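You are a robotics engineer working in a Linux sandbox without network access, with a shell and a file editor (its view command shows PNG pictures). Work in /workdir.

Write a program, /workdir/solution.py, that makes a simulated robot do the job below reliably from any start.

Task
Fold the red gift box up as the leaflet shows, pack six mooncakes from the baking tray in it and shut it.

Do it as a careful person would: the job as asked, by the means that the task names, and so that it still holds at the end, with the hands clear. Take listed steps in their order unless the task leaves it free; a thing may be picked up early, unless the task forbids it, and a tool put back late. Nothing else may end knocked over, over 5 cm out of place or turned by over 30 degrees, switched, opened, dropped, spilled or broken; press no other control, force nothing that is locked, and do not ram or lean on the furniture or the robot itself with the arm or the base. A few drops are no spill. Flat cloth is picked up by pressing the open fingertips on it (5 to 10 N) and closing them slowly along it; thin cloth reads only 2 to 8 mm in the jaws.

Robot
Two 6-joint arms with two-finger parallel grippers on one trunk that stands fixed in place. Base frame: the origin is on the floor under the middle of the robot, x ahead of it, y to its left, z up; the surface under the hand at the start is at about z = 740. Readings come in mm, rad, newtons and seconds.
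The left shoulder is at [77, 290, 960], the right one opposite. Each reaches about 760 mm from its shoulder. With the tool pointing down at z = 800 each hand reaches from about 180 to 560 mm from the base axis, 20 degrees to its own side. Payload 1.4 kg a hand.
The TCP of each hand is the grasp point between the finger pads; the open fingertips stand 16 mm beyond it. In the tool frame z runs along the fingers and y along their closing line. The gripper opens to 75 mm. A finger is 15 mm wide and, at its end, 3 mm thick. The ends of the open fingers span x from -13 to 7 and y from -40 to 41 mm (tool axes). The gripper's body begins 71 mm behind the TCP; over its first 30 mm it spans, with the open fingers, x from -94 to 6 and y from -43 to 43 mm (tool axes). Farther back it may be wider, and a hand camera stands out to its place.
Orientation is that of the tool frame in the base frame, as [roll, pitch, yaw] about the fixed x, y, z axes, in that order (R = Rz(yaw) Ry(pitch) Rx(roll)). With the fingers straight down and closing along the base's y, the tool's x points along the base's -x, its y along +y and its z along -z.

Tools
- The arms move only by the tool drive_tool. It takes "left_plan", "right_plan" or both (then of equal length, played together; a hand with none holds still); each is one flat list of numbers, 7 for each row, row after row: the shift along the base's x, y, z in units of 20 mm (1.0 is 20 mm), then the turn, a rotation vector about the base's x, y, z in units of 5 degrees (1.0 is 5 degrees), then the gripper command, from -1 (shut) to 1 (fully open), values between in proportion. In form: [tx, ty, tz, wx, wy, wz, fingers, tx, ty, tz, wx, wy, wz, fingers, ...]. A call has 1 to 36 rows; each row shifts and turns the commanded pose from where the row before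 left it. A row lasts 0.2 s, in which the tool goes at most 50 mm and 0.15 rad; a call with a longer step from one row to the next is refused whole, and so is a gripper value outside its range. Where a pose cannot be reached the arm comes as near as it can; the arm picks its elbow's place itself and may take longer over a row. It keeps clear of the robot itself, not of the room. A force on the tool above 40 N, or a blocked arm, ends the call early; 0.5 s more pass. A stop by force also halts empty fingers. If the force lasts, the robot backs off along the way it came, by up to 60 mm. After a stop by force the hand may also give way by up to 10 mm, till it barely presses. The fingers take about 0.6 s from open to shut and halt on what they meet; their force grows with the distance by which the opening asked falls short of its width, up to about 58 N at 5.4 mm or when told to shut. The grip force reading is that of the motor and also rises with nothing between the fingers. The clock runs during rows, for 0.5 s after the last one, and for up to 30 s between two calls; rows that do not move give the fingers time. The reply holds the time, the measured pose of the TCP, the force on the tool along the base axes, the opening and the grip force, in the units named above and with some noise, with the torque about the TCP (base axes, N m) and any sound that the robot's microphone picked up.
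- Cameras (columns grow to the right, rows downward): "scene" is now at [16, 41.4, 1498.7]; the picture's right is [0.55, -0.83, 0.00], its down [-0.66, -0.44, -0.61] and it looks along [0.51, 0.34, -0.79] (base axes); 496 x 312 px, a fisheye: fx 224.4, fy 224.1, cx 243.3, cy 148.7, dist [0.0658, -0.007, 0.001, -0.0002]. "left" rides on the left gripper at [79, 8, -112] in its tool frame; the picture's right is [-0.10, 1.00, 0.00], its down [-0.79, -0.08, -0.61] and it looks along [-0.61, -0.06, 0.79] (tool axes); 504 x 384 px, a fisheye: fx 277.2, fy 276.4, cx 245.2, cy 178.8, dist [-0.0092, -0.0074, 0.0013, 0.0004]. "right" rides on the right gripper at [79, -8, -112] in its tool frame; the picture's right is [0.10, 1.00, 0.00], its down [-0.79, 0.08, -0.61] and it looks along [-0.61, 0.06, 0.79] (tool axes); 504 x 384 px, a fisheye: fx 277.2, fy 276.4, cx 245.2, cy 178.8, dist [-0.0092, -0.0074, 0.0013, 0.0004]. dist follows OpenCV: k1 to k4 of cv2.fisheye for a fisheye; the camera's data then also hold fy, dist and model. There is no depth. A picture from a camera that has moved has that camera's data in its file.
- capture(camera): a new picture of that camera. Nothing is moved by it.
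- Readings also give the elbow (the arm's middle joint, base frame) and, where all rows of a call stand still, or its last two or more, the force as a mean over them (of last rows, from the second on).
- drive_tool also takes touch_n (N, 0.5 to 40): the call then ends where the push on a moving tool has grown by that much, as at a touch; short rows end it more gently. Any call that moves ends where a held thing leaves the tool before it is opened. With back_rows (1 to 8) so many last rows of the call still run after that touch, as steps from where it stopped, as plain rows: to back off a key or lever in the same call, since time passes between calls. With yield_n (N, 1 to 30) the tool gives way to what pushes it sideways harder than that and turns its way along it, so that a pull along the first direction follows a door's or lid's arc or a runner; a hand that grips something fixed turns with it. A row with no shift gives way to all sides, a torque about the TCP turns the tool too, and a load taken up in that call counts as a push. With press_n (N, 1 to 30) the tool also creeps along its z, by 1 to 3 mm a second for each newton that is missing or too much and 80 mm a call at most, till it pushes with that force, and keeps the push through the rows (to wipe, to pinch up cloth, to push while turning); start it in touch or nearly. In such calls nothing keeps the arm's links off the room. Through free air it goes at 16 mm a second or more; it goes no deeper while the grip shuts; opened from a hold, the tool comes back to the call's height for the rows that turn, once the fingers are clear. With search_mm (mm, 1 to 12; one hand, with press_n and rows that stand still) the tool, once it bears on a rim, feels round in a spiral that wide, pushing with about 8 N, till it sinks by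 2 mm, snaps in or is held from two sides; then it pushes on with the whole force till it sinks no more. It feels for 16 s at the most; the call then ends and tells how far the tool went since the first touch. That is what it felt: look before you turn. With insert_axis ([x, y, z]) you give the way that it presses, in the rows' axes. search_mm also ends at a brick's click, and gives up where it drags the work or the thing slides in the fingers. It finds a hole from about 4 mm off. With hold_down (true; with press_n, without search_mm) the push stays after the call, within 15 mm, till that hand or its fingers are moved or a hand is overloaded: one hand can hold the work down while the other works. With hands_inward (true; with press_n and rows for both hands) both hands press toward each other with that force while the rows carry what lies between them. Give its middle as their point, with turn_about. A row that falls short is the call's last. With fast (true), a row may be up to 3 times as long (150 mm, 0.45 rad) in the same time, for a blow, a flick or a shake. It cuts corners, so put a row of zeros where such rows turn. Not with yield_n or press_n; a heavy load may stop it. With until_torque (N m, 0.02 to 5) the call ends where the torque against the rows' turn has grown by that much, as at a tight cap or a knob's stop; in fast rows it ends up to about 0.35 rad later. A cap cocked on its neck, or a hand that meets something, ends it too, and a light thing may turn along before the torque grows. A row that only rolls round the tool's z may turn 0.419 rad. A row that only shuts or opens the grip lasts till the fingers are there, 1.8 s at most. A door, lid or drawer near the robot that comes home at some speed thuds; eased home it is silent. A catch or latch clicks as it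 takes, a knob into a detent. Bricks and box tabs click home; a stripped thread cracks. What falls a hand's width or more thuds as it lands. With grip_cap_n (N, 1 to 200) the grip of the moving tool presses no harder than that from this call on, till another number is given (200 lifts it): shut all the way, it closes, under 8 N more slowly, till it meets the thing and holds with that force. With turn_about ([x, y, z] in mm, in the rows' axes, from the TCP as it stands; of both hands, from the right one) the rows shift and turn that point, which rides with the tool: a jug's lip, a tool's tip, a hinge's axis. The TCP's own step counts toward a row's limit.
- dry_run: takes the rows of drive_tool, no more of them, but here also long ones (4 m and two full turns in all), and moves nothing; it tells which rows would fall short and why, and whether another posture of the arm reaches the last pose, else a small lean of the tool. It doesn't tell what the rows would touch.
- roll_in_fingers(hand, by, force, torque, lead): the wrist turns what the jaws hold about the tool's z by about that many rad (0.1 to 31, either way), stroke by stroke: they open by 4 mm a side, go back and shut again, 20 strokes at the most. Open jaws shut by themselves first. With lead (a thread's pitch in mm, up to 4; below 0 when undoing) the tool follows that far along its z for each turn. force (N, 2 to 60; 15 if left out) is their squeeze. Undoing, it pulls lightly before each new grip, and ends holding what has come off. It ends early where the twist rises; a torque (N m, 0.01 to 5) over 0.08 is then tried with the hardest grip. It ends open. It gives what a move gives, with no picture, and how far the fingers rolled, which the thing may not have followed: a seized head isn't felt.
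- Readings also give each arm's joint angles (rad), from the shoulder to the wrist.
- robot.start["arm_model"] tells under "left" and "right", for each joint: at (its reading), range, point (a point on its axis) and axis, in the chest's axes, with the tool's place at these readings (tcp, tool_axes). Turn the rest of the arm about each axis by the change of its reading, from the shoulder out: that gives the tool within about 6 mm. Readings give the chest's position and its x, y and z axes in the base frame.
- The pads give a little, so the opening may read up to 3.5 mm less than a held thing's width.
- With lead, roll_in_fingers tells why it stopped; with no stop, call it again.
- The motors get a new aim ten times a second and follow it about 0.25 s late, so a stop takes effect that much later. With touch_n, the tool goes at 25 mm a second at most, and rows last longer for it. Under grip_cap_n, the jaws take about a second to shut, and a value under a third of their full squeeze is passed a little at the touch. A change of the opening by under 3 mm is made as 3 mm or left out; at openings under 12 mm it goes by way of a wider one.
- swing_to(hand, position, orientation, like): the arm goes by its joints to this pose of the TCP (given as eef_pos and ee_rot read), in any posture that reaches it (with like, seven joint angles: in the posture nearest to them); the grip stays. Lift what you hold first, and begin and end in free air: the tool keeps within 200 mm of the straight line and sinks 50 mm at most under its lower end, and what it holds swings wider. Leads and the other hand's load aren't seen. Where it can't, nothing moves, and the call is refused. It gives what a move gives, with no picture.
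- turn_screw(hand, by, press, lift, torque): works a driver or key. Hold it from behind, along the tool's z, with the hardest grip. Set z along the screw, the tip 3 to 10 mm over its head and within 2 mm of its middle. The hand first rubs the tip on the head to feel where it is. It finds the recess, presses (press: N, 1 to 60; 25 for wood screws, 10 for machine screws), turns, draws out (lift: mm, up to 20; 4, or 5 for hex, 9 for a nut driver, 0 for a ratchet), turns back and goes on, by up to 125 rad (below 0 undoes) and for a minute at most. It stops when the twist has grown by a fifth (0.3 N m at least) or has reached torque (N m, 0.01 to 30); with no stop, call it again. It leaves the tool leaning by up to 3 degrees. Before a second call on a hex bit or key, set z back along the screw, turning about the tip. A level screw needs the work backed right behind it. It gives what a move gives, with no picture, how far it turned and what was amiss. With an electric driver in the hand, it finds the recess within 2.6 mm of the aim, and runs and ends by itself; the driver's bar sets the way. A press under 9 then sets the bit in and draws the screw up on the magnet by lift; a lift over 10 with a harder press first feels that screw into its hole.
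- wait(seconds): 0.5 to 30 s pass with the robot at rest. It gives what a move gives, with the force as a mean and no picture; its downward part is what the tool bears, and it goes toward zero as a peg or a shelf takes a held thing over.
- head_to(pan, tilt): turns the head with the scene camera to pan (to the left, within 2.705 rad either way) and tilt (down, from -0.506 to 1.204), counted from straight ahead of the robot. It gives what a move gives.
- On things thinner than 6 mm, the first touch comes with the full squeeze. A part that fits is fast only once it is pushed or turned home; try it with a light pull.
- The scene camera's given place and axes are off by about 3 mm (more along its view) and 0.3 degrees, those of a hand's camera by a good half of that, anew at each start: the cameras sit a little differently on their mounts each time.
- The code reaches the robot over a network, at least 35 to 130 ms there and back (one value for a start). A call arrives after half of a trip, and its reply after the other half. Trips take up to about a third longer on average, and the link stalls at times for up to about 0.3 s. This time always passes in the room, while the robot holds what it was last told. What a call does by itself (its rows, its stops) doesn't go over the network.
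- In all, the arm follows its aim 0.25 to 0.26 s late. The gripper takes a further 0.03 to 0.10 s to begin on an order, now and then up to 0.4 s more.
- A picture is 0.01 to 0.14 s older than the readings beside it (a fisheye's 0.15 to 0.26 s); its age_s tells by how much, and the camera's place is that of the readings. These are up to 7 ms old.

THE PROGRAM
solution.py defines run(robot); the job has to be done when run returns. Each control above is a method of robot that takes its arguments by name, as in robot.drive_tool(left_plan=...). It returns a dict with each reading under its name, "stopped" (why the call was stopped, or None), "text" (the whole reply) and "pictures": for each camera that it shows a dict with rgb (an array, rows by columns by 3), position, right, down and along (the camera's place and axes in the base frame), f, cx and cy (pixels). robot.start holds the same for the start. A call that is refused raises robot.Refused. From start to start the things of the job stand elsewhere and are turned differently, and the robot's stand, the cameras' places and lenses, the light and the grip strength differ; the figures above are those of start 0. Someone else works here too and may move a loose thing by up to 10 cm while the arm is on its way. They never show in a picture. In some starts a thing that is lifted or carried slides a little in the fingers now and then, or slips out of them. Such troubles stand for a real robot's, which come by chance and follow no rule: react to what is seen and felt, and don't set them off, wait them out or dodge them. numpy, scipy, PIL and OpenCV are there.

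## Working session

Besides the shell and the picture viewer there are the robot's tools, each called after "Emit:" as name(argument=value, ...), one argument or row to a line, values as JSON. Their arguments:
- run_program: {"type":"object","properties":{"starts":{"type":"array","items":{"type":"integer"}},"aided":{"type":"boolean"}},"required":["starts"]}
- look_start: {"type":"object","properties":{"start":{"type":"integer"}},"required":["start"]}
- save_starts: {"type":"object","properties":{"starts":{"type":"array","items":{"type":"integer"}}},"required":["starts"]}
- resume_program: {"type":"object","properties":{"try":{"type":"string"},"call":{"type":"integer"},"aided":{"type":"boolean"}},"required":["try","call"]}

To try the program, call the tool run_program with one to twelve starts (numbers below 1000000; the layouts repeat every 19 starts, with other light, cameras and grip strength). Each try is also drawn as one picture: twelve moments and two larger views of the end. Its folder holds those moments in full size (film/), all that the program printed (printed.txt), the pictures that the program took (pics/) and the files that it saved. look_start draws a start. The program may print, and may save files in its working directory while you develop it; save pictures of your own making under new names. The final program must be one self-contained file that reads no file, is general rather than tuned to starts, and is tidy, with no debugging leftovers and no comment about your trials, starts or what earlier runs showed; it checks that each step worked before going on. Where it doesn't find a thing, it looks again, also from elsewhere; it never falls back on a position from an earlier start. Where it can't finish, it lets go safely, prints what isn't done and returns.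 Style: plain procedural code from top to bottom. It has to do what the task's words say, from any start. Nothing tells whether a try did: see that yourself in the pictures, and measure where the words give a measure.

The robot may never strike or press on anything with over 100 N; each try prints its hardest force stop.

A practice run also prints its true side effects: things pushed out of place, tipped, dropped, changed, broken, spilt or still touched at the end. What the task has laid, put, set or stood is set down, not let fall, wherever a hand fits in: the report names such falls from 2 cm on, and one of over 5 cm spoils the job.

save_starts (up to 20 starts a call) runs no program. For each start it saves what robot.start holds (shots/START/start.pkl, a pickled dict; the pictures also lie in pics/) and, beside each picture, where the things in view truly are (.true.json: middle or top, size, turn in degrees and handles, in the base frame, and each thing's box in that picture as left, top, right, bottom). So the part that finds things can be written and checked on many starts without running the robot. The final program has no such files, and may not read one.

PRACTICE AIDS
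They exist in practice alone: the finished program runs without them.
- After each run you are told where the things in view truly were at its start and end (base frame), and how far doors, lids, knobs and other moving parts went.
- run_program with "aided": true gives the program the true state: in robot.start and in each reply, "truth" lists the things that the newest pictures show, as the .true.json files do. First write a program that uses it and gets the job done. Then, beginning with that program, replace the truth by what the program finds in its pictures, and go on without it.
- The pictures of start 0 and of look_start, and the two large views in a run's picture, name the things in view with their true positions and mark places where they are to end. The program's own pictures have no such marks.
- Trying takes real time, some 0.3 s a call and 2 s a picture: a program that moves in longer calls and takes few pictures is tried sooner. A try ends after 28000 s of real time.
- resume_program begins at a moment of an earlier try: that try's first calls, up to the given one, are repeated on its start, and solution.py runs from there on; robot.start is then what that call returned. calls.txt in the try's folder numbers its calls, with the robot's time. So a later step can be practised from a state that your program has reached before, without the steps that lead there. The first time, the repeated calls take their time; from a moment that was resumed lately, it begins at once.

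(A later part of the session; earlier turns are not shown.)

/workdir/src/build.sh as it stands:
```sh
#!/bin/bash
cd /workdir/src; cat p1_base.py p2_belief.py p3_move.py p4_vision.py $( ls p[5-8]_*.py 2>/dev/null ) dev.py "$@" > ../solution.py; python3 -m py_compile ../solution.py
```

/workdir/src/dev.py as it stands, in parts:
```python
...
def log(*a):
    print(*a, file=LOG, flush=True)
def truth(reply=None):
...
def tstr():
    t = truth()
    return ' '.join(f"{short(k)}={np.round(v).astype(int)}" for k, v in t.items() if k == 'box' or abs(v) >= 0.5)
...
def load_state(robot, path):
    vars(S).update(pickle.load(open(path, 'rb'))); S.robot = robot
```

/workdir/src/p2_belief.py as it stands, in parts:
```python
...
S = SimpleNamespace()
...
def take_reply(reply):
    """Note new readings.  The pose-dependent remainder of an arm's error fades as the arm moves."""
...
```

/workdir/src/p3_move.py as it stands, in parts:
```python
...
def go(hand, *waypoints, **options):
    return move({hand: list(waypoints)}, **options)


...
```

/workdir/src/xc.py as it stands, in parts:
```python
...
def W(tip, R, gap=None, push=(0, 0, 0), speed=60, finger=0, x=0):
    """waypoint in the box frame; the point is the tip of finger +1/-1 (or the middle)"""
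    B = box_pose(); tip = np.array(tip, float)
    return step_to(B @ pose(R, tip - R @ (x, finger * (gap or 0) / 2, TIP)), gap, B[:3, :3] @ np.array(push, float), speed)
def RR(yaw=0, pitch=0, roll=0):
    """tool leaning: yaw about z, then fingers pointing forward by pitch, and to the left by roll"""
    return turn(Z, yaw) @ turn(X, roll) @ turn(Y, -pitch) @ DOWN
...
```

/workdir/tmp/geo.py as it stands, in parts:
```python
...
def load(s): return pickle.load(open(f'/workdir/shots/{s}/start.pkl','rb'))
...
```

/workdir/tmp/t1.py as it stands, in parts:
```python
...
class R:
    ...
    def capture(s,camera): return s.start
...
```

View /workdir/start0/pics/000_scene.png

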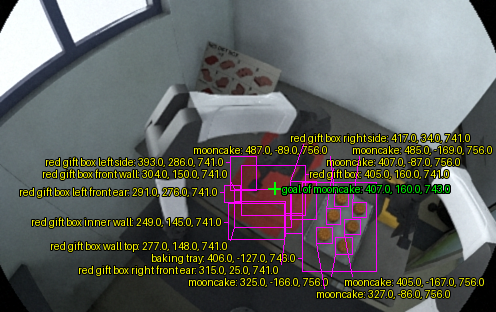

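```bash
cd /workdir; ls runs/008_start3 runs/008_start3/film runs/008_start3/pics tmp; cat runs/008_start3/log.txt; python3 - <<'E'
import json,glob
t=json.load(open(glob.glob('shots/0/pics/*scene.true.json')[0]))
for x in (t if isinstance(t,list) else t.get('things',t)): print(x)
E
```

```text
runs/008_start3:
calls.txt
film
film.png
log.txt
pics
printed.txt
solution.py
state_cal.pkl
v003_scene.jpg
v005_left.jpg
v007_left.jpg
v009_left.jpg
v012_right.jpg
v014_right.jpg
v016_right.jpg
v018_scene.jpg

runs/008_start3/film:
00_0s.png
01_5s.png
02_13s.png
03_20s.png
04_28s.png
05_35s.png
06_39s.png
07_47s.png
08_53s.png
09_58s.png
10_66s.png
11_66s.png

runs/008_start3/pics:
000_left.json
000_left.png
000_right.json
000_right.png
000_scene.json
000_scene.png
003_scene.json
003_scene.png
006_left.json
006_left.png
008_left.json
008_left.png
011_left.json
011_left.png
015_right.json
015_right.png
017_right.json
017_right.png
020_right.json
020_right.png
022_scene.json
022_scene.png
041_right.json
041_right.png

tmp:
a.png
ba.py
ba2.py
cal.py
cal2.py
cal_006_start0.pkl
cal_006_start3.pkl
cs.pkl
geo.py
kin.py
log.txt
m_left.png
m_right.png
m_scene.png
mini.py
mont.py
ortho.png
s0_left.png
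s0_right.png
s0_scene.png
t1.py
#1 t=3 l tip [-69.6 249.7 263.3] e [ 0.4 -0.3 -0.7] F [-3.1 -2.2 -2.2] gap 75.1 0.0  | box=[357 171 741   8   0] 
#1 t=3 r tip [ -49.7 -449.1  264.1] e [0.3 0.9 0.1] F [-3.  -0.4 -1.9] gap 75.1 0.1  | box=[357 171 741   8   0] 
search 0.4425926 [366. 174. 740.   0.   0.  10.]
#3 look scene n=261 ok=0.95 chi=1 box [359.4 171.2   8.4] cam [ 0.4  0.2  0.4  0.1 -0.1  0. ]  | box=[357 171 741   8   0]
#4 t=13 l tip [  0.5  -0.4 111.9] e [-0.7  0.3 -2.1] F [-2.3  2.5 -0.7] gap 75.1 0.0  | box=[357 171 741   8   0] 
#5 look left n=170 ok=0.99 chi=3 box [359.4 169.7   8.4] cam [ 5.4  5.4  2.4 -1.3 -1.1 -3. ]  | box=[357 171 741   8   0]
#6 t=16 l tip [-25.   20.9  63.4] e [ 0.1  0.7 -1.4] F [ 3.5 -1.8 -0.7] gap 75.1 0.1  | box=[357 171 741   8   0] 
#7 look left n=121 ok=0.98 chi=4 box [359.  170.5   8.4] cam [-1.5  0.4  0.1  0.2  0.2 -0.4]  | box=[357 171 741   8   0]
#8 t=20 l tip [ 0.3 -4.9 44.4] e [-0.9  0.8 -0.7] F [-2.2  0.9  0.1] gap 75.1 0.0  | box=[357 171 741   8   0] 
#9 look left n=128 ok=0.95 chi=2 box [360.1 171.3   8.3] cam [ 0.9 -0.1 -0.7  0.1 -0.4 -0.2]  | box=[357 171 741   8   0]
#10 t=23 l tip [-47.4 237.9 193.7] e [-1.2  0.1 -0.3] F [-3.2 -1.1 -1.2] gap 75.1 0.0  | box=[357 171 741   8   0] 
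#11 t=28 r tip [-26.7 -55.9 115.4] e [-0.4  0.   0.5] F [-3.6 -3.  -1.4] gap 75.1 0.0  | box=[357 171 741   8   0] 
#12 look right n=195 ok=1.00 chi=5 box [359.2 172.    8.4] cam [ 4.7 -8.7  1.9 -0.5  2.4 -4.1]  | box=[357 171 741   8   0]
#13 t=31 r tip [-26.5 -41.9  64.4] e [-0.5 -0.5 -2.7] F [ 3.   2.1 -0.4] gap 75.1 0.1  | box=[357 171 741   8   0] 
#14 look right n=126 ok=0.97 chi=4 box [358.6 171.7   8.3] cam [-2.4  1.2 -0.3  0.1  0.4  0.5]  | box=[357 171 741   8   0]
#15 t=35 r tip [-19.7 -49.3  46.9] e [ 2.1 -2.3  0.3] F [ 0.8 -0.1  1.4] gap 75.1 0.1  | box=[357 171 741   8   0] 
#16 look right n=166 ok=0.94 chi=7 box [357.2 171.3   8.2] cam [ 1.7 -2.2 -2.9  0.1 -0.1  0.3]  | box=[357 171 741   8   0]
#17 t=39 r tip [-113.1 -359.2  143.2] e [-3.4  0.1 -0.8] F [-0.5  0.5 -1.4] gap 75.1 0.0  | box=[357 171 741   8   0] 
#18 look scene n=260 ok=0.95 chi=0 box [357.1 171.3   8.2] cam [ 0.  -0.   0.1  0.   0.   0. ]  | box=[357 171 741   8   0]
['box', 'left side', 'left front ear', 'left back ear', 'right front ear', 'right side', 'front', 'top']
STATE cal after call 18
#19 t=43 l tip [-0.6 30.5  2.8] e [-0.6  0.5 -0.2] F [-1.3  0.8 11.9] gap 0.0 37.9  | box=[357 171 741   8   0] 
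#20 t=47 r tip [   0.9 -162.8    6.5] e [ 0.9 -0.8  0.5] F [ 0.6 -0.3  1.1] gap 0.0 40.2  | box=[357 171 741   8   0] 
#21 t=48 r tip [  -0.6 -162.8    4.6] e [-0.6 -0.8 -1.4] F [-0.1 -0.4  1.6] gap 0.0 40.1  | box=[357 171 741   8   0] 
#22 t=49 r tip [  -1.  -162.1    5.5] e [-1.  -0.1 -0.5] F [-2.1 -1.3  0.1] gap 0.0 40.2  | box=[357 171 741   8   0] 
#23 t=50 r tip [   0.7 -162.1    5.9] e [ 0.7 -0.1 -0.1] F [-2.7 -2.   0.9] gap 0.0 40.3  | box=[357 171 741   8   0] 
#24 t=50 r tip [  -2.2 -163.    -0.6] e [-2.2 -1.  -1.6] F [-2.4 -2.3  5.5] gap 0.0 40.2  | box=[357 171 741   8   0] 
#25 t=52 r tip [  -0.4 -150.8    1. ] e [-0.4  0.2  0. ] F [-4.5 -4.5  2.8] gap 0.0 39.5  | box=[357 171 741   8   0] 
#26 t=53 r tip [  -1.  -146.4    5.1] e [-1.   4.7  0.1] F [ 3.8  1.2 -3.2] gap 0.0 40.4  | box=[357 171 741   8   0] 
#27 t=54 r tip [  -0.9 -142.7    9.1] e [-0.9  8.   0.7] F [ 4.   0.8 -3.1] gap 0.0 39.6  | box=[357 171 741   8   0] 
#28 t=55 r tip [   2.8 -141.5   15.6] e [2.8 8.2 2.1] F [-1.6 -0.4 -1.9] gap 0.0 40.7  | box=[357 171 741   8   0] 
#29 t=56 r tip [   4.  -140.6   21.6] e [4.  7.6 3.1] F [ 0.3 -0.6 -1.8] gap 0.0 39.8  | box=[357 171 741   8   0] 
#30 t=57 r tip [  -2.8 -136.4   26.3] e [-2.8  8.1 -0. ] F [ 0.6 -0.9 -1.8] gap 0.0 39.9  | box=[357 171 741   8   0] 
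#31 t=58 r tip [  -2.9 -133.6   31.1] e [-2.9  6.  -2.3] F [-1.2 -1.1 -1. ] gap 0.0 39.9  | box=[357 171 741   8   0] 
#32 t=59 r tip [  -4.9 -129.9   33.2] e [-4.9  3.5 -6.4] F [-0.5 -0.3 -2.2] gap 0.0 40.2  | box=[357 171 741   8   0] 
#33 t=60 r tip [  -5.4 -125.3   36.3] e [-5.4  1.  -8.2] F [-2.1 -2.4 -1.5] gap 0.0 40.3  | box=[357 171 741   8   0] 
#34 t=62 r tip [  -2.3 -179.5   56.5] e [-2.3  0.5 -3.5] F [ 2.5  1.7 -1.3] gap 0.0 40.3  | box=[357 171 741   8   0] 
box=[357 171 741   8   0]
{'name': 'red gift box', 'centre': [405.0, 160.0, 741.0], 'size': [203.0, 153.0, 3.0], 'yaw': -85.0, 'tilt': 0, 'foot_top_z': [740.0, 743.0], 'box': [241, 165, 305, 215]}
{'name': 'mooncake', 'centre': [405.0, -167.0, 756.0], 'size': [49.0, 49.0, 25.0], 'yaw': 140.0, 'tilt': 0, 'foot_top_z': [744.0, 769.0], 'box': [344, 219, 360, 234]}
{'name': 'red gift box inside', 'top': [407.0, 160.0, 743.0], 'size': [176.0, 116.0], 'yaw': -85.0}
{'name': 'mooncake', 'centre': [325.0, -166.0, 756.0], 'size': [49.0, 49.0, 25.0], 'yaw': 106.0, 'tilt': 0, 'foot_top_z': [744.0, 769.0], 'box': [335, 237, 352, 254]}
{'name': 'mooncake', 'centre': [327.0, -86.0, 756.0], 'size': [49.0, 49.0, 25.0], 'yaw': 89.0, 'tilt': 0, 'foot_top_z': [744.0, 769.0], 'box': [316, 227, 332, 243]}
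{'name': 'mooncake', 'centre': [407.0, -87.0, 756.0], 'size': [49.0, 49.0, 25.0], 'yaw': 123.0, 'tilt': 0, 'foot_top_z': [744.0, 769.0], 'box': [326, 208, 340, 224]}
{'name': 'mooncake', 'centre': [485.0, -169.0, 756.0], 'size': [49.0, 49.0, 25.0], 'yaw': 174.0, 'tilt': 0, 'foot_top_z': [744.0, 769.0], 'box': [352, 202, 366, 217]}
{'name': 'mooncake', 'centre': [487.0, -89.0, 756.0], 'size': [49.0, 49.0, 25.0], 'yaw': 157.0, 'tilt': 0, 'foot_top_z': [744.0, 769.0], 'box': [334, 192, 348, 206]}
{'name': 'red gift box front wall', 'centre': [304.0, 150.0, 741.0], 'moves': 'turns', 'axis': [-0.09, 1.0, 0.0], 'pivot': [329.0, 153.0, 741.0], 'now': -0.0, 'shut_open': [90.0, 0.0], 'box': [234, 189, 291, 227]}
{'name': 'red gift box wall top', 'centre': [277.0, 148.0, 741.0], 'moves': 'turns', 'axis': [-0.09, 1.0, 0.0], 'pivot': [280.0, 148.0, 741.0], 'now': -0.0, 'shut_open': [90.0, 0.0], 'box': [234, 201, 285, 227]}
{'name': 'red gift box inner wall', 'centre': [249.0, 145.0, 741.0], 'handles': [[233.0, 144.0, 741.0]], 'moves': 'turns', 'axis': [-0.09, 1.0, 0.0], 'pivot': [273.0, 148.0, 741.0], 'now': -0.0, 'shut_open': [90.0, 0.0], 'box': [228, 203, 284, 239]}
{'name': 'baking tray', 'centre': [406.0, -127.0, 746.0], 'size': [190.0, 270.0, 12.0], 'yaw': -91.0, 'tilt': 0, 'foot_top_z': [740.0, 752.0], 'box': [302, 182, 376, 271]}
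{'name': 'red gift box right front ear', 'centre': [315.0, 25.0, 741.0], 'handles': [[292.0, 27.0, 741.0]], 'moves': 'turns', 'axis': [-0.09, 1.0, 0.0], 'pivot': [344.0, 27.0, 741.0], 'now': -0.0, 'shut_open': [90.0, 0.0], 'box': [285, 213, 302, 233]}
{'name': 'red gift box right side', 'centre': [417.0, 34.0, 741.0], 'moves': 'turns', 'axis': [-1.0, -0.09, 0.0], 'pivot': [415.0, 59.0, 741.0], 'now': 0.0, 'shut_open': [90.0, 0.0], 'box': [290, 181, 316, 219]}
{'name': 'red gift box left front ear', 'centre': [291.0, 276.0, 741.0], 'handles': [[270.0, 264.0, 741.0]], 'moves': 'turns', 'axis': [-0.09, 1.0, 0.0], 'pivot': [320.0, 279.0, 741.0], 'now': -0.0, 'shut_open': [90.0, 0.0], 'box': [224, 185, 240, 202]}
{'name': 'red gift box left side', 'centre': [393.0, 286.0, 741.0], 'moves': 'turns', 'axis': [1.0, 0.09, 0.0], 'pivot': [396.0, 261.0, 741.0], 'now': 0.0, 'shut_open': [90.0, 0.0], 'box': [230, 156, 256, 190]}
```

```bash
cd /workdir/src; cat > x3.py <<'E'
def run(robot):
    load_state(robot, '/workdir/runs/008_start3/state_cal.pkl')
    h = 'left'
    P = (0, 0, -10)
    go(h, W((0, -82, 40), RR(0, 0, 3), 75, finger=1, speed=120), W((0, -82, 8), RR(0, 0, 3), 75, finger=1))
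    go(h, W((0, -82, 3), RR(0, 0, 3), 75, P, 30, finger=1))
    def at(theta, vi, roll=None):
        a = np.radians(theta)
        E = np.array([-101.5 - 49.7 * np.cos(a) - 1.5 * np.sin(a), 1.5 + 49.7 * np.sin(a) - 1.5 * np.cos(a)]) - (vi, 3)
        if roll is None: roll = np.degrees(np.arctan2(E[1], -E[0]))
        r = np.radians(roll)
        return W((0, vi, 3), RR(0, 0, -roll), max(-E[0] * np.cos(r) + E[1] * np.sin(r), 0), P, 30, finger=1)
    go(h, at(0, -86))
    for th, vi in [(5, -88), (10, -90), (20, -92), (30, -94)]:
        go(h, at(th, vi))
    for th, vi in [(50, -96), (70, -98), (90, -99), (110, -100)]:
        go(h, at(th, vi, 25))
    robot.capture(camera='left'); S.calls += 1
    go(h, W((0, -100, 3), RR(0, 0, -25), 0, P, 30, finger=1))
    go(h, W((0, -100, 3), RR(0, 0, -35), 0, P, 30, finger=1))
    go(h, W((0, -100, 3), RR(0, 0, 0), 0, P, 30, finger=1))
    go(h, W((0, -85, 3), RR(0, 0, 0), 70, P, 30, finger=1))
    go(h, W((0, -85, 80), RR(0, 0, 0), 70, finger=1))
    take_reply(robot.wait(seconds=10)); S.last = S.now; log(tstr())
E
./build.sh xc.py x3.py
```

```text
(no output)
```

Emit:
resume_program(
  try="008_start3",
  call=18,
  aided=true,
)

```text
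start 3: the program ran to its end; ended at 78 s after 18 calls; force stops 0; side effects: none; picture: runs/009_start3/film.png
truly, at the start (base frame, mm): red gift box middle [357.0, 171.0, 741.0], turned -82.0 degrees; mooncake middle [305.0, -79.0, 756.0], turned 96.0 degrees; red gift box inside top [359.0, 171.0, 743.0], turned -82.0 degrees; mooncake middle [394.0, -149.0, 756.0], turned 147.0 degrees; mooncake middle [464.0, -61.0, 756.0], turned 164.0 degrees; mooncake middle [473.0, -140.0, 756.0], turned -179.0 degrees; mooncake middle [385.0, -70.0, 756.0], turned 130.0 degrees; mooncake middle [314.0, -158.0, 756.0], turned 113.0 degrees; red gift box front wall middle [257.0, 156.0, 741.0], turned to -0.0 degrees (shut 90.0, open 0.0); red gift box wall top middle [229.0, 152.0, 741.0], turned to -0.0 degrees (shut 90.0, open 0.0); red gift box inner wall middle [202.0, 148.0, 741.0], turned to -0.0 degrees (shut 90.0, open 0.0); red gift box right front ear middle [274.0, 31.0, 741.0], turned to -0.0 degrees (shut 90.0, open 0.0); red gift box right side middle [375.0, 46.0, 741.0], turned to 0.0 degrees (shut 90.0, open 0.0); red gift box back wall middle [457.0, 186.0, 741.0], turned to -0.0 degrees (shut 90.0, open 0.0); red gift box left front ear middle [237.0, 281.0, 741.0], turned to -0.0 degrees (shut 90.0, open 0.0); red gift box left side middle [339.0, 296.0, 741.0], turned to 0.0 degrees (shut 90.0, open 0.0)
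truly, at the end (base frame, mm): red gift box middle [357.0, 167.0, 742.0], turned -81.0 degrees; mooncake middle [305.0, -79.0, 756.0], turned 96.0 degrees; red gift box inside top [359.0, 167.0, 743.0], turned -81.0 degrees; mooncake middle [394.0, -149.0, 756.0], turned 147.0 degrees; mooncake middle [464.0, -61.0, 756.0], turned 164.0 degrees; mooncake middle [473.0, -140.0, 756.0], turned -179.0 degrees; mooncake middle [385.0, -70.0, 756.0], turned 130.0 degrees; mooncake middle [314.0, -158.0, 756.0], turned 113.0 degrees; red gift box right side middle [376.0, 42.0, 742.0], turned to -0.0 degrees (shut 90.0, open 0.0); red gift box right back ear middle [476.0, 58.0, 742.0], turned to 0.0 degrees (shut 90.0, open 0.0); red gift box right front ear middle [275.0, 27.0, 742.0], turned to 0.0 degrees (shut 90.0, open 0.0); red gift box back wall middle [457.0, 182.0, 742.0], turned to -0.0 degrees (shut 90.0, open 0.0); red gift box front wall middle [257.0, 151.0, 742.0], turned to 0.0 degrees (shut 90.0, open 0.0); baking tray middle [389.0, -109.0, 746.0], turned -84.0 degrees; red gift box wall top middle [229.0, 147.0, 742.0], turned to -0.0 degrees (shut 90.0, open 0.0); red gift box inner wall middle [202.0, 143.0, 742.0], turned to -0.0 degrees (shut 90.0, open 0.0)
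truly, parts that move: red gift box front wall turns from 90 (shut) to 0 (open) degrees: -0 at the start, -0 to -0 on the way, 0 at the end; red gift box wall top turns from 90 (shut) to 0 (open) degrees: -0 at the start, -0 to -0 on the way, -0 at the end; red gift box inner wall turns from 90 (shut) to 0 (open) degrees: -0 at the start, -0 to -0 on the way, -0 at the end; red gift box right front ear turns from 90 (shut) to 0 (open) degrees: -0 at the start, -0 to -0 on the way, 0 at the end; red gift box right side turns from 90 (shut) to 0 (open) degrees: 0 at the start, 0 to 0 on the way, -0 at the end; red gift box back wall turns from 90 (shut) to 0 (open) degrees: -0 at the start, -0 to -0 on the way, -0 at the end; red gift box left front ear turns from 90 (shut) to 0 (open) degrees: -0 at the start, -0 to -0 on the way, -0 at the end; red gift box left side turns from 90 (shut) to 0 (open) degrees: 0 at the start, 0 to 0 on the way, 0 at the end
```

```bash
cd /workdir/runs/009_start3; cat log.txt; ls film pics
```

```text
#19 t=44 l tip [   0.8 -118.3    6.4] e [0.8 1.1 0.4] F [ 0.3 -0.7  0.8] gap 75.1 0.0  | box=[357 171 741   8   0] 
#20 t=45 l tip [  -0.  -117.7    1.9] e [-0.   1.7  0.9] F [-2.7  3.5 12.5] gap 74.7 0.0  | box=[357 171 741   8   0] 
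#21 t=46 l tip [   1.1 -120.2    1.8] e [ 1.1 -1.6  0.3] F [ 0.2 -0.2 10.9] gap 64.8 0.1  | box=[357 171 741   8   0] 
#22 t=47 l tip [   1.2 -120.2    3.8] e [ 1.2 -0.6  0.1] F [ 3.1 -4.8  9.2] gap 64.8 0.0  | box=[357 171 741   8   0] 
#23 t=48 l tip [   1.1 -118.6    5.9] e [1.1 1.8 0.1] F [ 2.2 -3.5 10.6] gap 61.8 0.1  | box=[357 170 741   8   0] 
#24 t=50 l tip [   1.  -116.1    9.9] e [ 1.   4.3 -0.1] F [ 2.9 -2.2 11.1] gap 58.5 0.0  | box=[357 170 741   8   0] 
#25 t=51 l tip [   1.  -113.    13.6] e [ 1.   6.7 -0.5] F [ 2.3 -1.6 10. ] gap 55.1 0.1  | box=[357 170 741   8   0] 
#26 t=52 l tip [   0.3 -112.2   12.9] e [ 0.3  6.5 -0.7] F [ 1.8  0.5 13.2] gap 49.6 0.0  | box=[357 169 741   9   0] 
#27 t=53 l tip [   0.  -109.7   10.5] e [ 0.   5.8 -0.7] F [ 2.  -1.  14.2] gap 38.5 0.1  | box=[357 167 741   9   0] 
#28 t=54 l tip [   0.7 -105.5    7.4] e [ 0.7  4.4 -0.7] F [ 0.2  0.3 13.1] gap 24.1 0.1  | box=[357 165 741   9   0] 
#29 t=55 l tip [   1.  -100.8    3.4] e [ 1.   2.2 -1. ] F [ 0.7 -0.1 13. ] gap 5.2 0.0  | box=[357 162 741   9   0] 
#31 t=56 l tip [  1.5 -98.9   2.4] e [ 1.5  1.1 -0.6] F [ 1.4 -1.2  7.7] gap 0.0 41.0  | box=[358 160 741   9   0] 
#32 t=58 l tip [  1.5 -98.2   1.2] e [ 1.5  1.8 -1.8] F [ 1.  -1.3 11.3] gap 0.0 40.8  | box=[358 160 741   9   0] 
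#33 t=63 l tip [   0.6 -100.7    2.7] e [ 0.6 -0.7 -0.3] F [-2.2  2.1 10.6] gap 0.0 40.9  | box=[358 160 741   9   0] 
#34 t=66 l tip [   1.2 -110.9    3.7] e [1.2 9.1 0.7] F [-1.   5.3 10.4] gap 69.6 0.0  | box=[357 167 742   9   0] 
#35 t=68 l tip [  -0.8 -118.8   77.5] e [-0.8  1.2 -2.5] F [-0.2  0.2 -1.9] gap 69.9 0.0  | box=[357 167 742   9   0] 
box=[357 167 742   9   0]
film:
00_0s.png
01_13s.png
02_20s.png
03_28s.png
04_35s.png
05_39s.png
06_45s.png
07_51s.png
08_56s.png
09_63s.png
10_78s.png
11_78s.png

pics:
023_scene.json
023_scene.png
037_left.json
037_left.png
```

View /workdir/runs/009_start3/film.png

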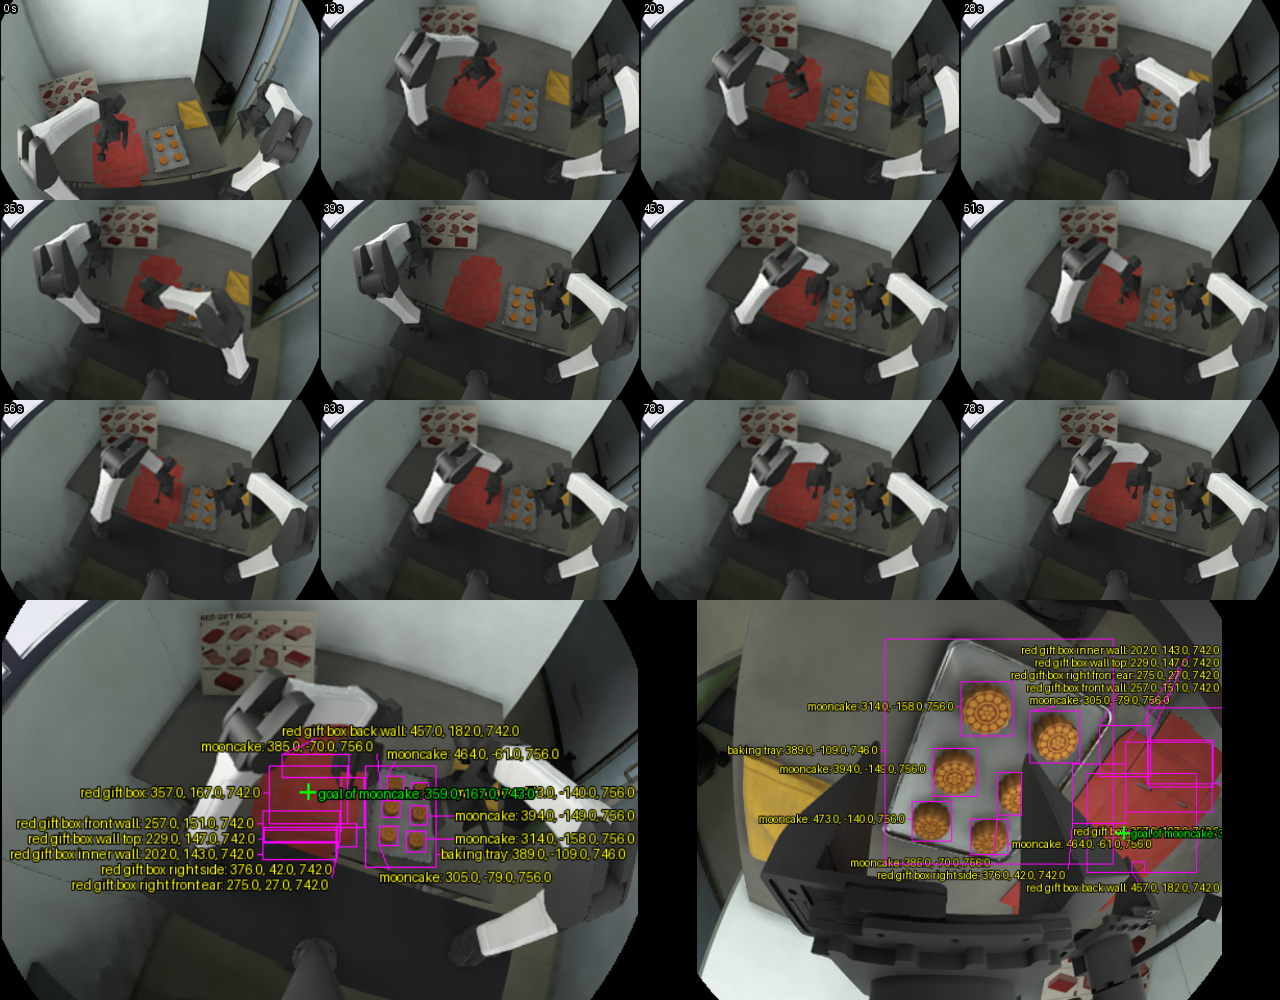

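```bash
cd /workdir/src; cat > x3.py <<'E'
def sync():
    t = truth()
    S.mean[[0, 1, 5]] = t['box'][0], t['box'][1], t['box'][3]
def run(robot):
    load_state(robot, '/workdir/runs/008_start3/state_cal.pkl')
    h = 'left'
    for press, cap, g in [(12, 6, 62), (20, 12, 62)]:
        log('variant', press, cap)
        P = (0, 0, -press)
        go(h, W((0, -81, 30), RR(0, 0, 3), 75, finger=1, speed=120), W((0, -81, 8), RR(0, 0, 3), 75, finger=1), grip_cap_n=200)
        go(h, W((0, -81, 3), RR(0, 0, 3), 75, P, 30, finger=1))
        go(h, W((0, -151, 0), RR(0, 0, 3), g, P, 30, finger=-1))
        def at(roll):
            w = W((0, -151 + g, 3), RR(0, 0, -roll), g, P, 30, finger=1); w.gap = S.gap[h] = 0
            return w
        go(h, at(-3), grip_cap_n=cap)
        for r in (2, 8, 15, 25):
            go(h, at(r))
        robot.capture(camera='left'); S.calls += 1
        go(h, W((0, -85, 3), RR(0, 0, -20), 75, P, 30, finger=1), grip_cap_n=200)
        go(h, W((0, -85, 60), RR(0, 0, 0), 75, finger=1))
        S.last = robot.capture(camera='scene'); S.calls += 1; sync()
E
./build.sh xc.py x3.py
```

```text
(no output)
```

Emit:
resume_program(
  try="008_start3",
  call=18,
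  aided=true,
)

```text
start 3: the program ran to its end; ended at 77 s after 24 calls; force stops 0; side effects: none; picture: runs/010_start3/film.png
truly, at the start (base frame, mm): red gift box middle [357.0, 171.0, 741.0], turned -82.0 degrees; mooncake middle [305.0, -79.0, 756.0], turned 96.0 degrees; red gift box inside top [359.0, 171.0, 743.0], turned -82.0 degrees; mooncake middle [394.0, -149.0, 756.0], turned 147.0 degrees; mooncake middle [464.0, -61.0, 756.0], turned 164.0 degrees; mooncake middle [473.0, -140.0, 756.0], turned -179.0 degrees; mooncake middle [385.0, -70.0, 756.0], turned 130.0 degrees; mooncake middle [314.0, -158.0, 756.0], turned 113.0 degrees; red gift box front wall middle [257.0, 156.0, 741.0], turned to -0.0 degrees (shut 90.0, open 0.0); red gift box wall top middle [229.0, 152.0, 741.0], turned to -0.0 degrees (shut 90.0, open 0.0); red gift box inner wall middle [202.0, 148.0, 741.0], turned to -0.0 degrees (shut 90.0, open 0.0); red gift box right front ear middle [274.0, 31.0, 741.0], turned to -0.0 degrees (shut 90.0, open 0.0); red gift box right side middle [375.0, 46.0, 741.0], turned to 0.0 degrees (shut 90.0, open 0.0); red gift box back wall middle [457.0, 186.0, 741.0], turned to -0.0 degrees (shut 90.0, open 0.0); red gift box left front ear middle [237.0, 281.0, 741.0], turned to -0.0 degrees (shut 90.0, open 0.0); red gift box left side middle [339.0, 296.0, 741.0], turned to 0.0 degrees (shut 90.0, open 0.0)
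truly, at the end (base frame, mm): red gift box middle [355.0, 184.0, 742.0], turned -83.0 degrees; mooncake middle [305.0, -79.0, 756.0], turned 96.0 degrees; red gift box inside top [357.0, 184.0, 743.0], turned -83.0 degrees; mooncake middle [394.0, -149.0, 756.0], turned 147.0 degrees; mooncake middle [464.0, -61.0, 756.0], turned 164.0 degrees; mooncake middle [473.0, -140.0, 756.0], turned -179.0 degrees; mooncake middle [385.0, -70.0, 756.0], turned 130.0 degrees; mooncake middle [314.0, -158.0, 756.0], turned 113.0 degrees; red gift box right side middle [370.0, 59.0, 747.0], turned to 13.3 degrees (shut 90.0, open 0.0); red gift box right back ear middle [470.0, 72.0, 747.0], turned to 0.0 degrees (shut 90.0, open 0.0); red gift box right front ear middle [269.0, 47.0, 747.0], turned to 0.0 degrees (shut 90.0, open 0.0); red gift box back wall middle [456.0, 196.0, 742.0], turned to -0.0 degrees (shut 90.0, open 0.0); baking tray middle [389.0, -109.0, 746.0], turned -84.0 degrees; red gift box front wall middle [255.0, 172.0, 742.0], turned to 0.0 degrees (shut 90.0, open 0.0); red gift box wall top middle [227.0, 168.0, 742.0], turned to -0.0 degrees (shut 90.0, open 0.0); red gift box right lid wing middle [568.0, 93.0, 742.0], turned to 0.0 degrees (shut 90.0, open 0.0)
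truly, parts that move: red gift box front wall turns from 90 (shut) to 0 (open) degrees: -0 at the start, -0 to -0 on the way, 0 at the end; red gift box wall top turns from 90 (shut) to 0 (open) degrees: -0 at the start, -0 to -0 on the way, -0 at the end; red gift box inner wall turns from 90 (shut) to 0 (open) degrees: -0 at the start, -0 to -0 on the way, -0 at the end; red gift box right front ear turns from 90 (shut) to 0 (open) degrees: -0 at the start, -0 to -0 on the way, 0 at the end; red gift box right side turns from 90 (shut) to 0 (open) degrees: 0 at the start, 0 to 33.6 on the way, 13.3 at the end; red gift box back wall turns from 90 (shut) to 0 (open) degrees: -0 at the start, -0 to -0 on the way, -0 at the end; red gift box left front ear turns from 90 (shut) to 0 (open) degrees: -0 at the start, -0 to -0 on the way, -0 at the end; red gift box left side turns from 90 (shut) to 0 (open) degrees: 0 at the start, 0 to 0 on the way, 0 at the end
```

```bash
cd /workdir/runs; cat $(ls -d */ | tail -1)log.txt
```

```text
variant 12 6
#19 t=43 l tip [   1.2 -117.1    6.9] e [1.2 1.4 0.9] F [ 0.5 -1.   1.4] gap 75.1 0.0  | box=[357 171 741   8   0] 
#20 t=45 l tip [  -0.2 -116.4    1.7] e [-0.2  2.   0.7] F [-0.5  2.2 14.6] gap 74.7 0.0  | box=[357 171 741   8   0] 
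#21 t=46 l tip [  -0.  -120.2    1.3] e [-0.  -0.2 -0.3] F [-1.7  3.  11.7] gap 62.5 3.0  | box=[357 170 741   8   0] 
#22 t=47 l tip [   0.1 -121.3    1.1] e [ 0.1 -1.3 -0.3] F [-0.7  1.4 11.8] gap 59.6 4.8  | box=[357 170 741   8   0] 
#23 t=48 l tip [   1.3 -120.6    3.8] e [ 1.3 -0.6 -0.3] F [ 2.9 -4.7 12.2] gap 59.2 4.8  | box=[357 170 741   8   0] rs=4 
#24 t=50 l tip [   1.4 -119.6    6.8] e [ 1.4  0.1 -0.5] F [ 2.2 -4.2 11. ] gap 57.0 9.8  | box=[357 171 741   8   0] rs=11 
#25 t=52 l tip [   1.4 -118.1   10.1] e [ 1.4  0.8 -1. ] F [ 2.1 -4.3 10.8] gap 56.2 7.4  | box=[357 171 741   8   0] rs=19 
#26 t=54 l tip [   1.4 -108.9    9.9] e [ 1.4  8.2 -6.2] F [ 3.2 -1.7 11.1] gap 34.0 0.0  | box=[357 169 741   9   0] rs=3 
#28 t=57 l tip [   1.9 -124.2   15.4] e [ 1.9 -4.  -0.4] F [-2.6 -0.5 10.9] gap 74.4 0.1  | box=[357 171 741   9   0] rs=3 
#29 t=59 l tip [  -1.  -122.3   60. ] e [-1.   0.2  0. ] F [-3.8  3.1 -0.7] gap 75.1 0.1  | box=[357 175 742   8   0] rs=3 
variant 20 12
#31 t=60 l tip [  -0.9 -118.7    6.3] e [-0.9 -0.2  0.2] F [0.5 1.1 0.4] gap 75.1 0.0  | box=[357 175 742   8   0] rs=3 
#32 t=62 l tip [  -0.6 -117.7    0.7] e [-0.6  0.7 -0.4] F [ 0.7  1.1 20.8] gap 74.7 0.0  | box=[357 175 742   8   0] rs=3 
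#33 t=63 l tip [  -0.8 -121.5    0.4] e [-0.8 -1.5 -1.2] F [-1.4  2.1 18.1] gap 62.2 0.0  | box=[357 172 741   8   0] rs=3 
#34 t=65 l tip [  -0.  -122.1    0.9] e [-0.  -2.1 -0.4] F [ 2.6 -2.4 18.7] gap 59.6 11.0  | box=[357 172 741   8   0] rs=3 
#35 t=66 l tip [   0.3 -121.3    2.8] e [ 0.3 -1.3 -1.2] F [ 1.8 -4.2 18.3] gap 59.6 9.6  | box=[357 172 741   8   0] rs=8 
#36 t=67 l tip [   0.5 -120.1    5.9] e [ 0.5 -0.4 -1.4] F [ 1.7 -5.3 18.4] gap 59.2 8.2  | box=[357 172 741   8   0] rs=14 
#37 t=69 l tip [  -0.  -118.1    9. ] e [-0.   0.9 -2. ] F [ 1.  -3.8 18.6] gap 58.5 13.6  | box=[357 172 741   8   0] rs=22 
#38 t=71 l tip [  -0.1 -115.9   12.9] e [-0.1  1.2 -3.2] F [ 1.1 -5.6 17.2] gap 55.5 6.9  | box=[357 172 741   8   0] rs=34 
#40 t=75 l tip [   0.  -124.5   14.1] e [ 0.  -4.3 -1.7] F [-0.5 -1.6 20.1] gap 73.6 0.0  | box=[357 172 741   8   0] rs=13 
#41 t=77 l tip [  -1.1 -120.9   58.8] e [-1.1  1.6 -1.2] F [-2.   2.6 -0.2] gap 74.7 0.1  | box=[355 184 742   7   0] rs=13 
```

```bash
cd /workdir/src; cat >> xc.py <<'E'
def sync():
    t = truth()
    S.mean[[0, 1, 5]] = t['box'][0], t['box'][1], t['box'][3]
def peek(cam='scene'):
    S.last = S.robot.capture(camera=cam); S.calls += 1; log('peek', tstr())
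def pause(s=1):
    take_reply(S.robot.wait(seconds=s)); S.calls += 1; S.last = S.now; log('wait', tstr())
E
cat > x3.py <<'E'
def run(robot):
    load_state(robot, '/workdir/runs/008_start3/state_cal.pkl')
    h = 'left'
    P = (0, 0, -15)
    def at(a, roll, g, shut=False, speed=40):
        w = W((0, -101.5 + a, 3), RR(0, 0, -roll), g, P, speed, finger=1)
        if shut: w.gap = S.gap[h] = 0
        return w
    def span(a, th, roll):
        return a * np.cos(np.radians(roll)) + 49.7 * np.cos(np.radians(th - roll)) + 1.5 * np.sin(np.radians(th - roll))
    go(h, W((0, -81, 30), RR(0, 0, 3), 75, finger=1, speed=120), W((0, -81, 8), RR(0, 0, 3), 75, finger=1), at(20.5, -3, 75))
    a = 18
    go(h, at(a, -3, 68), grip_cap_n=9)
    go(h, at(a, -3, 68, True), at(a, -3, 68, True))
    go(h, at(a, 15, 66, True), at(a, 30, 64, True))
    go(h, at(a, 30, 72), at(a, 0, 72))
    go(h, at(a, 0, 65))
    go(h, at(a, 0, 65, True))
    go(h, at(a, 15, span(a, 42, 15), True), at(a, 30, span(a, 62, 30), True))
    go(h, at(a, 30, 66), at(a, 0, 66))
    go(h, at(a, 0, 56))
    go(h, at(a, 5, 45))
    go(h, at(a - 5, 10, 28))
    go(h, at(5, 10, 10))
    go(h, at(1.5, 10, 3, True), at(1.5, 10, 3, True))
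    go(h, at(1.5, 25, 3, True))
    go(h, at(1.5, 5, 3, True))
    go(h, at(3, 0, 20))
    go(h, W((0, -101, 10), RR(0, 0, 0), 20), W((0, -101, 80), RR(0, 0, 0), 20))
    pause(10); pause(30)
E
./build.sh xc.py x3.py; cat > /workdir/last.sh <<'E'
#!/bin/bash
cd /workdir/runs; d=$(ls -d */ | tail -1); echo $d; cat ${d}log.txt ${d}printed.txt 2>/dev/null | cut -c1-${1:-230}
E
chmod +x /workdir/last.sh
```

```text
(no output)
```

Emit:
resume_program(
  try="008_start3",
  call=18,
  aided=true,
)

```text
start 3: the program ran to its end; ended at 119 s after 20 calls; force stops 0; side effects: none; picture: runs/011_start3/film.png
truly, at the start (base frame, mm): red gift box middle [357.0, 171.0, 741.0], turned -82.0 degrees; mooncake middle [305.0, -79.0, 756.0], turned 96.0 degrees; red gift box inside top [359.0, 171.0, 743.0], turned -82.0 degrees; mooncake middle [394.0, -149.0, 756.0], turned 147.0 degrees; mooncake middle [464.0, -61.0, 756.0], turned 164.0 degrees; mooncake middle [473.0, -140.0, 756.0], turned -179.0 degrees; mooncake middle [385.0, -70.0, 756.0], turned 130.0 degrees; mooncake middle [314.0, -158.0, 756.0], turned 113.0 degrees; red gift box front wall middle [257.0, 156.0, 741.0], turned to -0.0 degrees (shut 90.0, open 0.0); red gift box wall top middle [229.0, 152.0, 741.0], turned to -0.0 degrees (shut 90.0, open 0.0); red gift box inner wall middle [202.0, 148.0, 741.0], turned to -0.0 degrees (shut 90.0, open 0.0); red gift box right front ear middle [274.0, 31.0, 741.0], turned to -0.0 degrees (shut 90.0, open 0.0); red gift box right side middle [375.0, 46.0, 741.0], turned to 0.0 degrees (shut 90.0, open 0.0); red gift box back wall middle [457.0, 186.0, 741.0], turned to -0.0 degrees (shut 90.0, open 0.0); red gift box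 left front ear middle [237.0, 281.0, 741.0], turned to -0.0 degrees (shut 90.0, open 0.0); red gift box left side middle [339.0, 296.0, 741.0], turned to 0.0 degrees (shut 90.0, open 0.0)
truly, at the end (base frame, mm): red gift box middle [353.0, 195.0, 742.0], turned -83.0 degrees; mooncake middle [305.0, -79.0, 756.0], turned 96.0 degrees; red gift box inside top [355.0, 195.0, 743.0], turned -83.0 degrees; mooncake middle [394.0, -149.0, 756.0], turned 147.0 degrees; mooncake middle [464.0, -61.0, 756.0], turned 164.0 degrees; mooncake middle [473.0, -140.0, 756.0], turned -179.0 degrees; mooncake middle [385.0, -70.0, 756.0], turned 130.0 degrees; mooncake middle [314.0, -158.0, 756.0], turned 113.0 degrees; red gift box right side middle [369.0, 70.0, 746.0], turned to 9.4 degrees (shut 90.0, open 0.0); red gift box right back ear middle [469.0, 83.0, 746.0], turned to 0.0 degrees (shut 90.0, open 0.0); red gift box right front ear middle [268.0, 57.0, 746.0], turned to -0.0 degrees (shut 90.0, open 0.0); red gift box back wall middle [454.0, 208.0, 742.0], turned to -0.0 degrees (shut 90.0, open 0.0); red gift box front wall middle [253.0, 182.0, 742.0], turned to -0.0 degrees (shut 90.0, open 0.0); baking tray middle [389.0, -109.0, 746.0], turned -84.0 degrees; red gift box wall top middle [225.0, 179.0, 742.0], turned to -0.0 degrees (shut 90.0, open 0.0); red gift box right lid wing middle [567.0, 106.0, 742.0], turned to 0.0 degrees (shut 90.0, open 0.0)
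truly, parts that move: red gift box front wall turns from 90 (shut) to 0 (open) degrees: -0 at the start, -0 to 0.1 on the way, -0 at the end; red gift box wall top turns from 90 (shut) to 0 (open) degrees: -0 at the start, -0 to -0 on the way, -0 at the end; red gift box inner wall turns from 90 (shut) to 0 (open) degrees: -0 at the start, -0 to -0 on the way, -0 at the end; red gift box right front ear turns from 90 (shut) to 0 (open) degrees: -0 at the start, -0 to -0 on the way, -0 at the end; red gift box right side turns from 90 (shut) to 0 (open) degrees: 0 at the start, 0 to 31.7 on the way, 9.4 at the end; red gift box back wall turns from 90 (shut) to 0 (open) degrees: -0 at the start, -0 to -0 on the way, -0 at the end; red gift box left front ear turns from 90 (shut) to 0 (open) degrees: -0 at the start, -0 to -0 on the way, -0 at the end; red gift box left side turns from 90 (shut) to 0 (open) degrees: 0 at the start, 0 to 0 on the way, 0 at the end
```

```bash
/workdir/last.sh
```

```text
011_start3/
#19 t=44 l tip [   0.3 -117.     1.4] e [0.3 1.5 0.4] F [ 0.5  0.9 17.4] gap 74.7 0.0  | box=[357 171 741   8   0] 
#20 t=45 l tip [   0.4 -120.1    0.8] e [ 0.4 -2.6 -0.4] F [-0.8  1.7 16.1] gap 68.1 0.0  | box=[357 171 741   8   0] 
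#21 t=46 l tip [   0.6 -119.7    0.8] e [ 0.6 -2.2 -0.4] F [-0.5  0.4 15.1] gap 63.3 12.0  | box=[357 169 741   8   0] 
#22 t=50 l tip [   1.7 -105.3   11.5] e [ 1.7  5.9 -7.5] F [2.2 0.5 8.9] gap 37.7 0.0  | box=[357 170 741   9   0] rs=6 
#23 t=54 l tip [   2.7 -124.6    2.8] e [ 2.7 -5.1 -0.2] F [-1.8  0.2 15.1] gap 72.2 0.0  | box=[357 171 741   9   0] rs=6 
#24 t=56 l tip [   2.9 -122.     3.2] e [ 2.9 -6.   0.2] F [ 2.4 -5.2 13.7] gap 65.9 0.0  | box=[358 171 741   9   0] rs=6 
#25 t=57 l tip [   2.7 -119.7    3.3] e [ 2.7 -3.7  0.3] F [ 3.6 -4.4 14.1] gap 58.1 9.6  | box=[358 170 741   9   0] rs=7 
#26 t=60 l tip [   2.5 -104.7   10. ] e [ 2.5  4.1 -7.7] F [-1.3 -3.   9.3] gap 32.2 0.1  | box=[358 172 741   9   0] rs=7 
#27 t=65 l tip [   3.9 -122.3    2.7] e [ 3.9 -5.8 -0.3] F [-2.   0.4 15.9] gap 65.5 0.1  | box=[358 175 741   8   0] rs=7 
#28 t=66 l tip [   4.  -118.8    3.3] e [ 4.  -7.3  0.3] F [-0.7 -2.6 14.7] gap 56.6 0.1  | box=[358 175 741   9   0] rs=7 
#29 t=67 l tip [   4.  -116.9    5.9] e [  4.  -11.    0.9] F [ 1.5 -5.7 13.2] gap 52.2 5.7  | box=[358 175 741   8   0] rs=14 
#30 t=68 l tip [   4.2 -115.6    7.9] e [  4.2 -13.3   2.4] F [ 1.1 -5.7 14.1] gap 50.3 6.4  | box=[358 176 741   8   0] rs=18 
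#31 t=69 l tip [   4.  -115.1    7.4] e [  4.  -13.7   3.5] F [-3.1 -3.  18.2] gap 50.3 6.1  | box=[358 176 741   8   0] rs=18 
#32 t=70 l tip [   3.8 -115.1    7.3] e [  3.8 -13.6   4.1] F [-1.6 -3.6 17.4] gap 50.3 5.9  | box=[358 176 741   9   0] rs=18 
#33 t=72 l tip [   4.3 -113.2   12.6] e [  4.3 -11.8   8.9] F [ 0.7 -4.  16.9] gap 47.4 6.6  | box=[358 177 741   8   0] rs=32 
#34 t=74 l tip [   4.1 -116.2    5.8] e [  4.1 -14.7   2.7] F [-1.5  0.5 15.4] gap 47.7 8.8  | box=[358 177 741   9   0] rs=12 
#35 t=75 l tip [   4.2 -117.5    3. ] e [ 4.2 -9.  -0. ] F [-2.7 -0.  14.9] gap 47.7 9.8  | box=[358 177 742   9   0] rs=5 
#36 t=78 l tip [  -0.4 -100.5   79.4] e [-0.4  0.5 -0.6] F [-2.9  2.  -2. ] gap 21.8 0.1  | box=[353 195 742   7   0] rs=9 
wait box=[353 195 742   7   0] rs=9
wait box=[353 195 742   7   0] rs=9
```

```bash
cd /workdir/src; cat > x3.py <<'E'
def run(robot):
    load_state(robot, '/workdir/runs/008_start3/state_cal.pkl')
    h = 'left'
    P = (0, 0, -24)
    def at(a, roll, g, shut=False, speed=40):
        w = W((0, -101.5 + a, 3), RR(0, 0, -roll), g, P, speed, finger=1)
        if shut: w.gap = S.gap[h] = 0
        return w
    def span(a, th, roll):
        return a * np.cos(np.radians(roll)) + 49.7 * np.cos(np.radians(th - roll)) + 1.5 * np.sin(np.radians(th - roll))
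    go(h, W((0, -84, 30), RR(0, 0, 3), 72, finger=1, speed=120), W((0, -84, 8), RR(0, 0, 3), 72, finger=1), at(17.5, -3, 72))
    a = 12
    go(h, at(a, -3, 62, True), at(a, -3, 62, True), grip_cap_n=15)
    go(h, at(a, 15, 61, True))
    go(h, at(a, 30, 60, True))
    go(h, at(a, 30, 68), at(a, -3, 68))
    sync()
    go(h, at(a, -3, 60, True), at(a, -3, 60, True))
    go(h, at(a, 15, span(a, 35, 15), True))
    go(h, at(a, 30, span(a, 55, 30), True))
    go(h, at(a, 30, 62), at(a, -3, 62))
    sync()
    go(h, at(a, -3, 52), grip_cap_n=200)
    go(h, at(a, 5, 42))
    go(h, at(a - 3, 10, 28))
    go(h, at(5, 10, 12))
    go(h, at(1.5, 10, 3, True), at(1.5, 10, 3, True))
    go(h, at(1.5, 25, 3, True))
    go(h, at(3, 25, 30), at(3, 0, 30))
    go(h, at(1.5, 0, 3, True), at(1.5, 40, 3, True))
    go(h, at(3, 40, 30), at(3, 0, 30))
    go(h, W((0, -101, 10), RR(0, 0, 0), 30), W((0, -101, 80), RR(0, 0, 0), 30))
    pause(1); pause(30)
E
./build.sh xc.py x3.py
```

```text
(no output)
```

Emit:
resume_program(
  try="008_start3",
  call=18,
  aided=true,
)

```text
start 3: the program ran to its end; ended at 121 s after 21 calls; force stops 0; side effects: none; picture: runs/012_start3/film.png
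truly, at the start (base frame, mm): red gift box middle [357.0, 171.0, 741.0], turned -82.0 degrees; mooncake middle [305.0, -79.0, 756.0], turned 96.0 degrees; red gift box inside top [359.0, 171.0, 743.0], turned -82.0 degrees; mooncake middle [394.0, -149.0, 756.0], turned 147.0 degrees; mooncake middle [464.0, -61.0, 756.0], turned 164.0 degrees; mooncake middle [473.0, -140.0, 756.0], turned -179.0 degrees; mooncake middle [385.0, -70.0, 756.0], turned 130.0 degrees; mooncake middle [314.0, -158.0, 756.0], turned 113.0 degrees; red gift box front wall middle [257.0, 156.0, 741.0], turned to -0.0 degrees (shut 90.0, open 0.0); red gift box wall top middle [229.0, 152.0, 741.0], turned to -0.0 degrees (shut 90.0, open 0.0); red gift box inner wall middle [202.0, 148.0, 741.0], turned to -0.0 degrees (shut 90.0, open 0.0); red gift box right front ear middle [274.0, 31.0, 741.0], turned to -0.0 degrees (shut 90.0, open 0.0); red gift box right side middle [375.0, 46.0, 741.0], turned to 0.0 degrees (shut 90.0, open 0.0); red gift box back wall middle [457.0, 186.0, 741.0], turned to -0.0 degrees (shut 90.0, open 0.0); red gift box left front ear middle [237.0, 281.0, 741.0], turned to -0.0 degrees (shut 90.0, open 0.0); red gift box left side middle [339.0, 296.0, 741.0], turned to 0.0 degrees (shut 90.0, open 0.0)
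truly, at the end (base frame, mm): red gift box middle [355.0, 203.0, 742.0], turned -83.0 degrees; mooncake middle [305.0, -79.0, 756.0], turned 96.0 degrees; red gift box inside top [356.0, 203.0, 743.0], turned -83.0 degrees; mooncake middle [394.0, -149.0, 756.0], turned 147.0 degrees; mooncake middle [464.0, -61.0, 756.0], turned 164.0 degrees; mooncake middle [473.0, -140.0, 756.0], turned -179.0 degrees; mooncake middle [385.0, -70.0, 756.0], turned 130.0 degrees; mooncake middle [314.0, -158.0, 756.0], turned 113.0 degrees; red gift box right side middle [369.0, 78.0, 747.0], turned to 11.9 degrees (shut 90.0, open 0.0); red gift box right back ear middle [469.0, 90.0, 747.0], turned to 1.3 degrees (shut 90.0, open 0.0); red gift box right front ear middle [267.0, 67.0, 747.0], turned to 0.9 degrees (shut 90.0, open 0.0); red gift box back wall middle [455.0, 214.0, 741.0], turned to -0.0 degrees (shut 90.0, open 0.0); red gift box front wall middle [254.0, 191.0, 742.0], turned to 0.6 degrees (shut 90.0, open 0.0); baking tray middle [389.0, -109.0, 746.0], turned -84.0 degrees; red gift box wall top middle [226.0, 188.0, 742.0], turned to -0.0 degrees (shut 90.0, open 0.0); red gift box right lid wing middle [567.0, 111.0, 742.0], turned to 1.3 degrees (shut 90.0, open 0.0)
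truly, parts that move: red gift box front wall turns from 90 (shut) to 0 (open) degrees: -0 at the start, -0 to 0.7 on the way, 0.6 at the end; red gift box wall top turns from 90 (shut) to 0 (open) degrees: -0 at the start, -0 to -0 on the way, -0 at the end; red gift box inner wall turns from 90 (shut) to 0 (open) degrees: -0 at the start, -0 to -0 on the way, -0 at the end; red gift box right front ear turns from 90 (shut) to 0 (open) degrees: -0 at the start, -0 to 0.9 on the way, 0.9 at the end; red gift box right side turns from 90 (shut) to 0 (open) degrees: 0 at the start, 0 to 59.5 on the way, 11.9 at the end; red gift box back wall turns from 90 (shut) to 0 (open) degrees: -0 at the start, -0 to 0.7 on the way, -0 at the end; red gift box left front ear turns from 90 (shut) to 0 (open) degrees: -0 at the start, -0 to -0 on the way, -0 at the end; red gift box left side turns from 90 (shut) to 0 (open) degrees: 0 at the start, 0 to 0 on the way, 0 at the end
```

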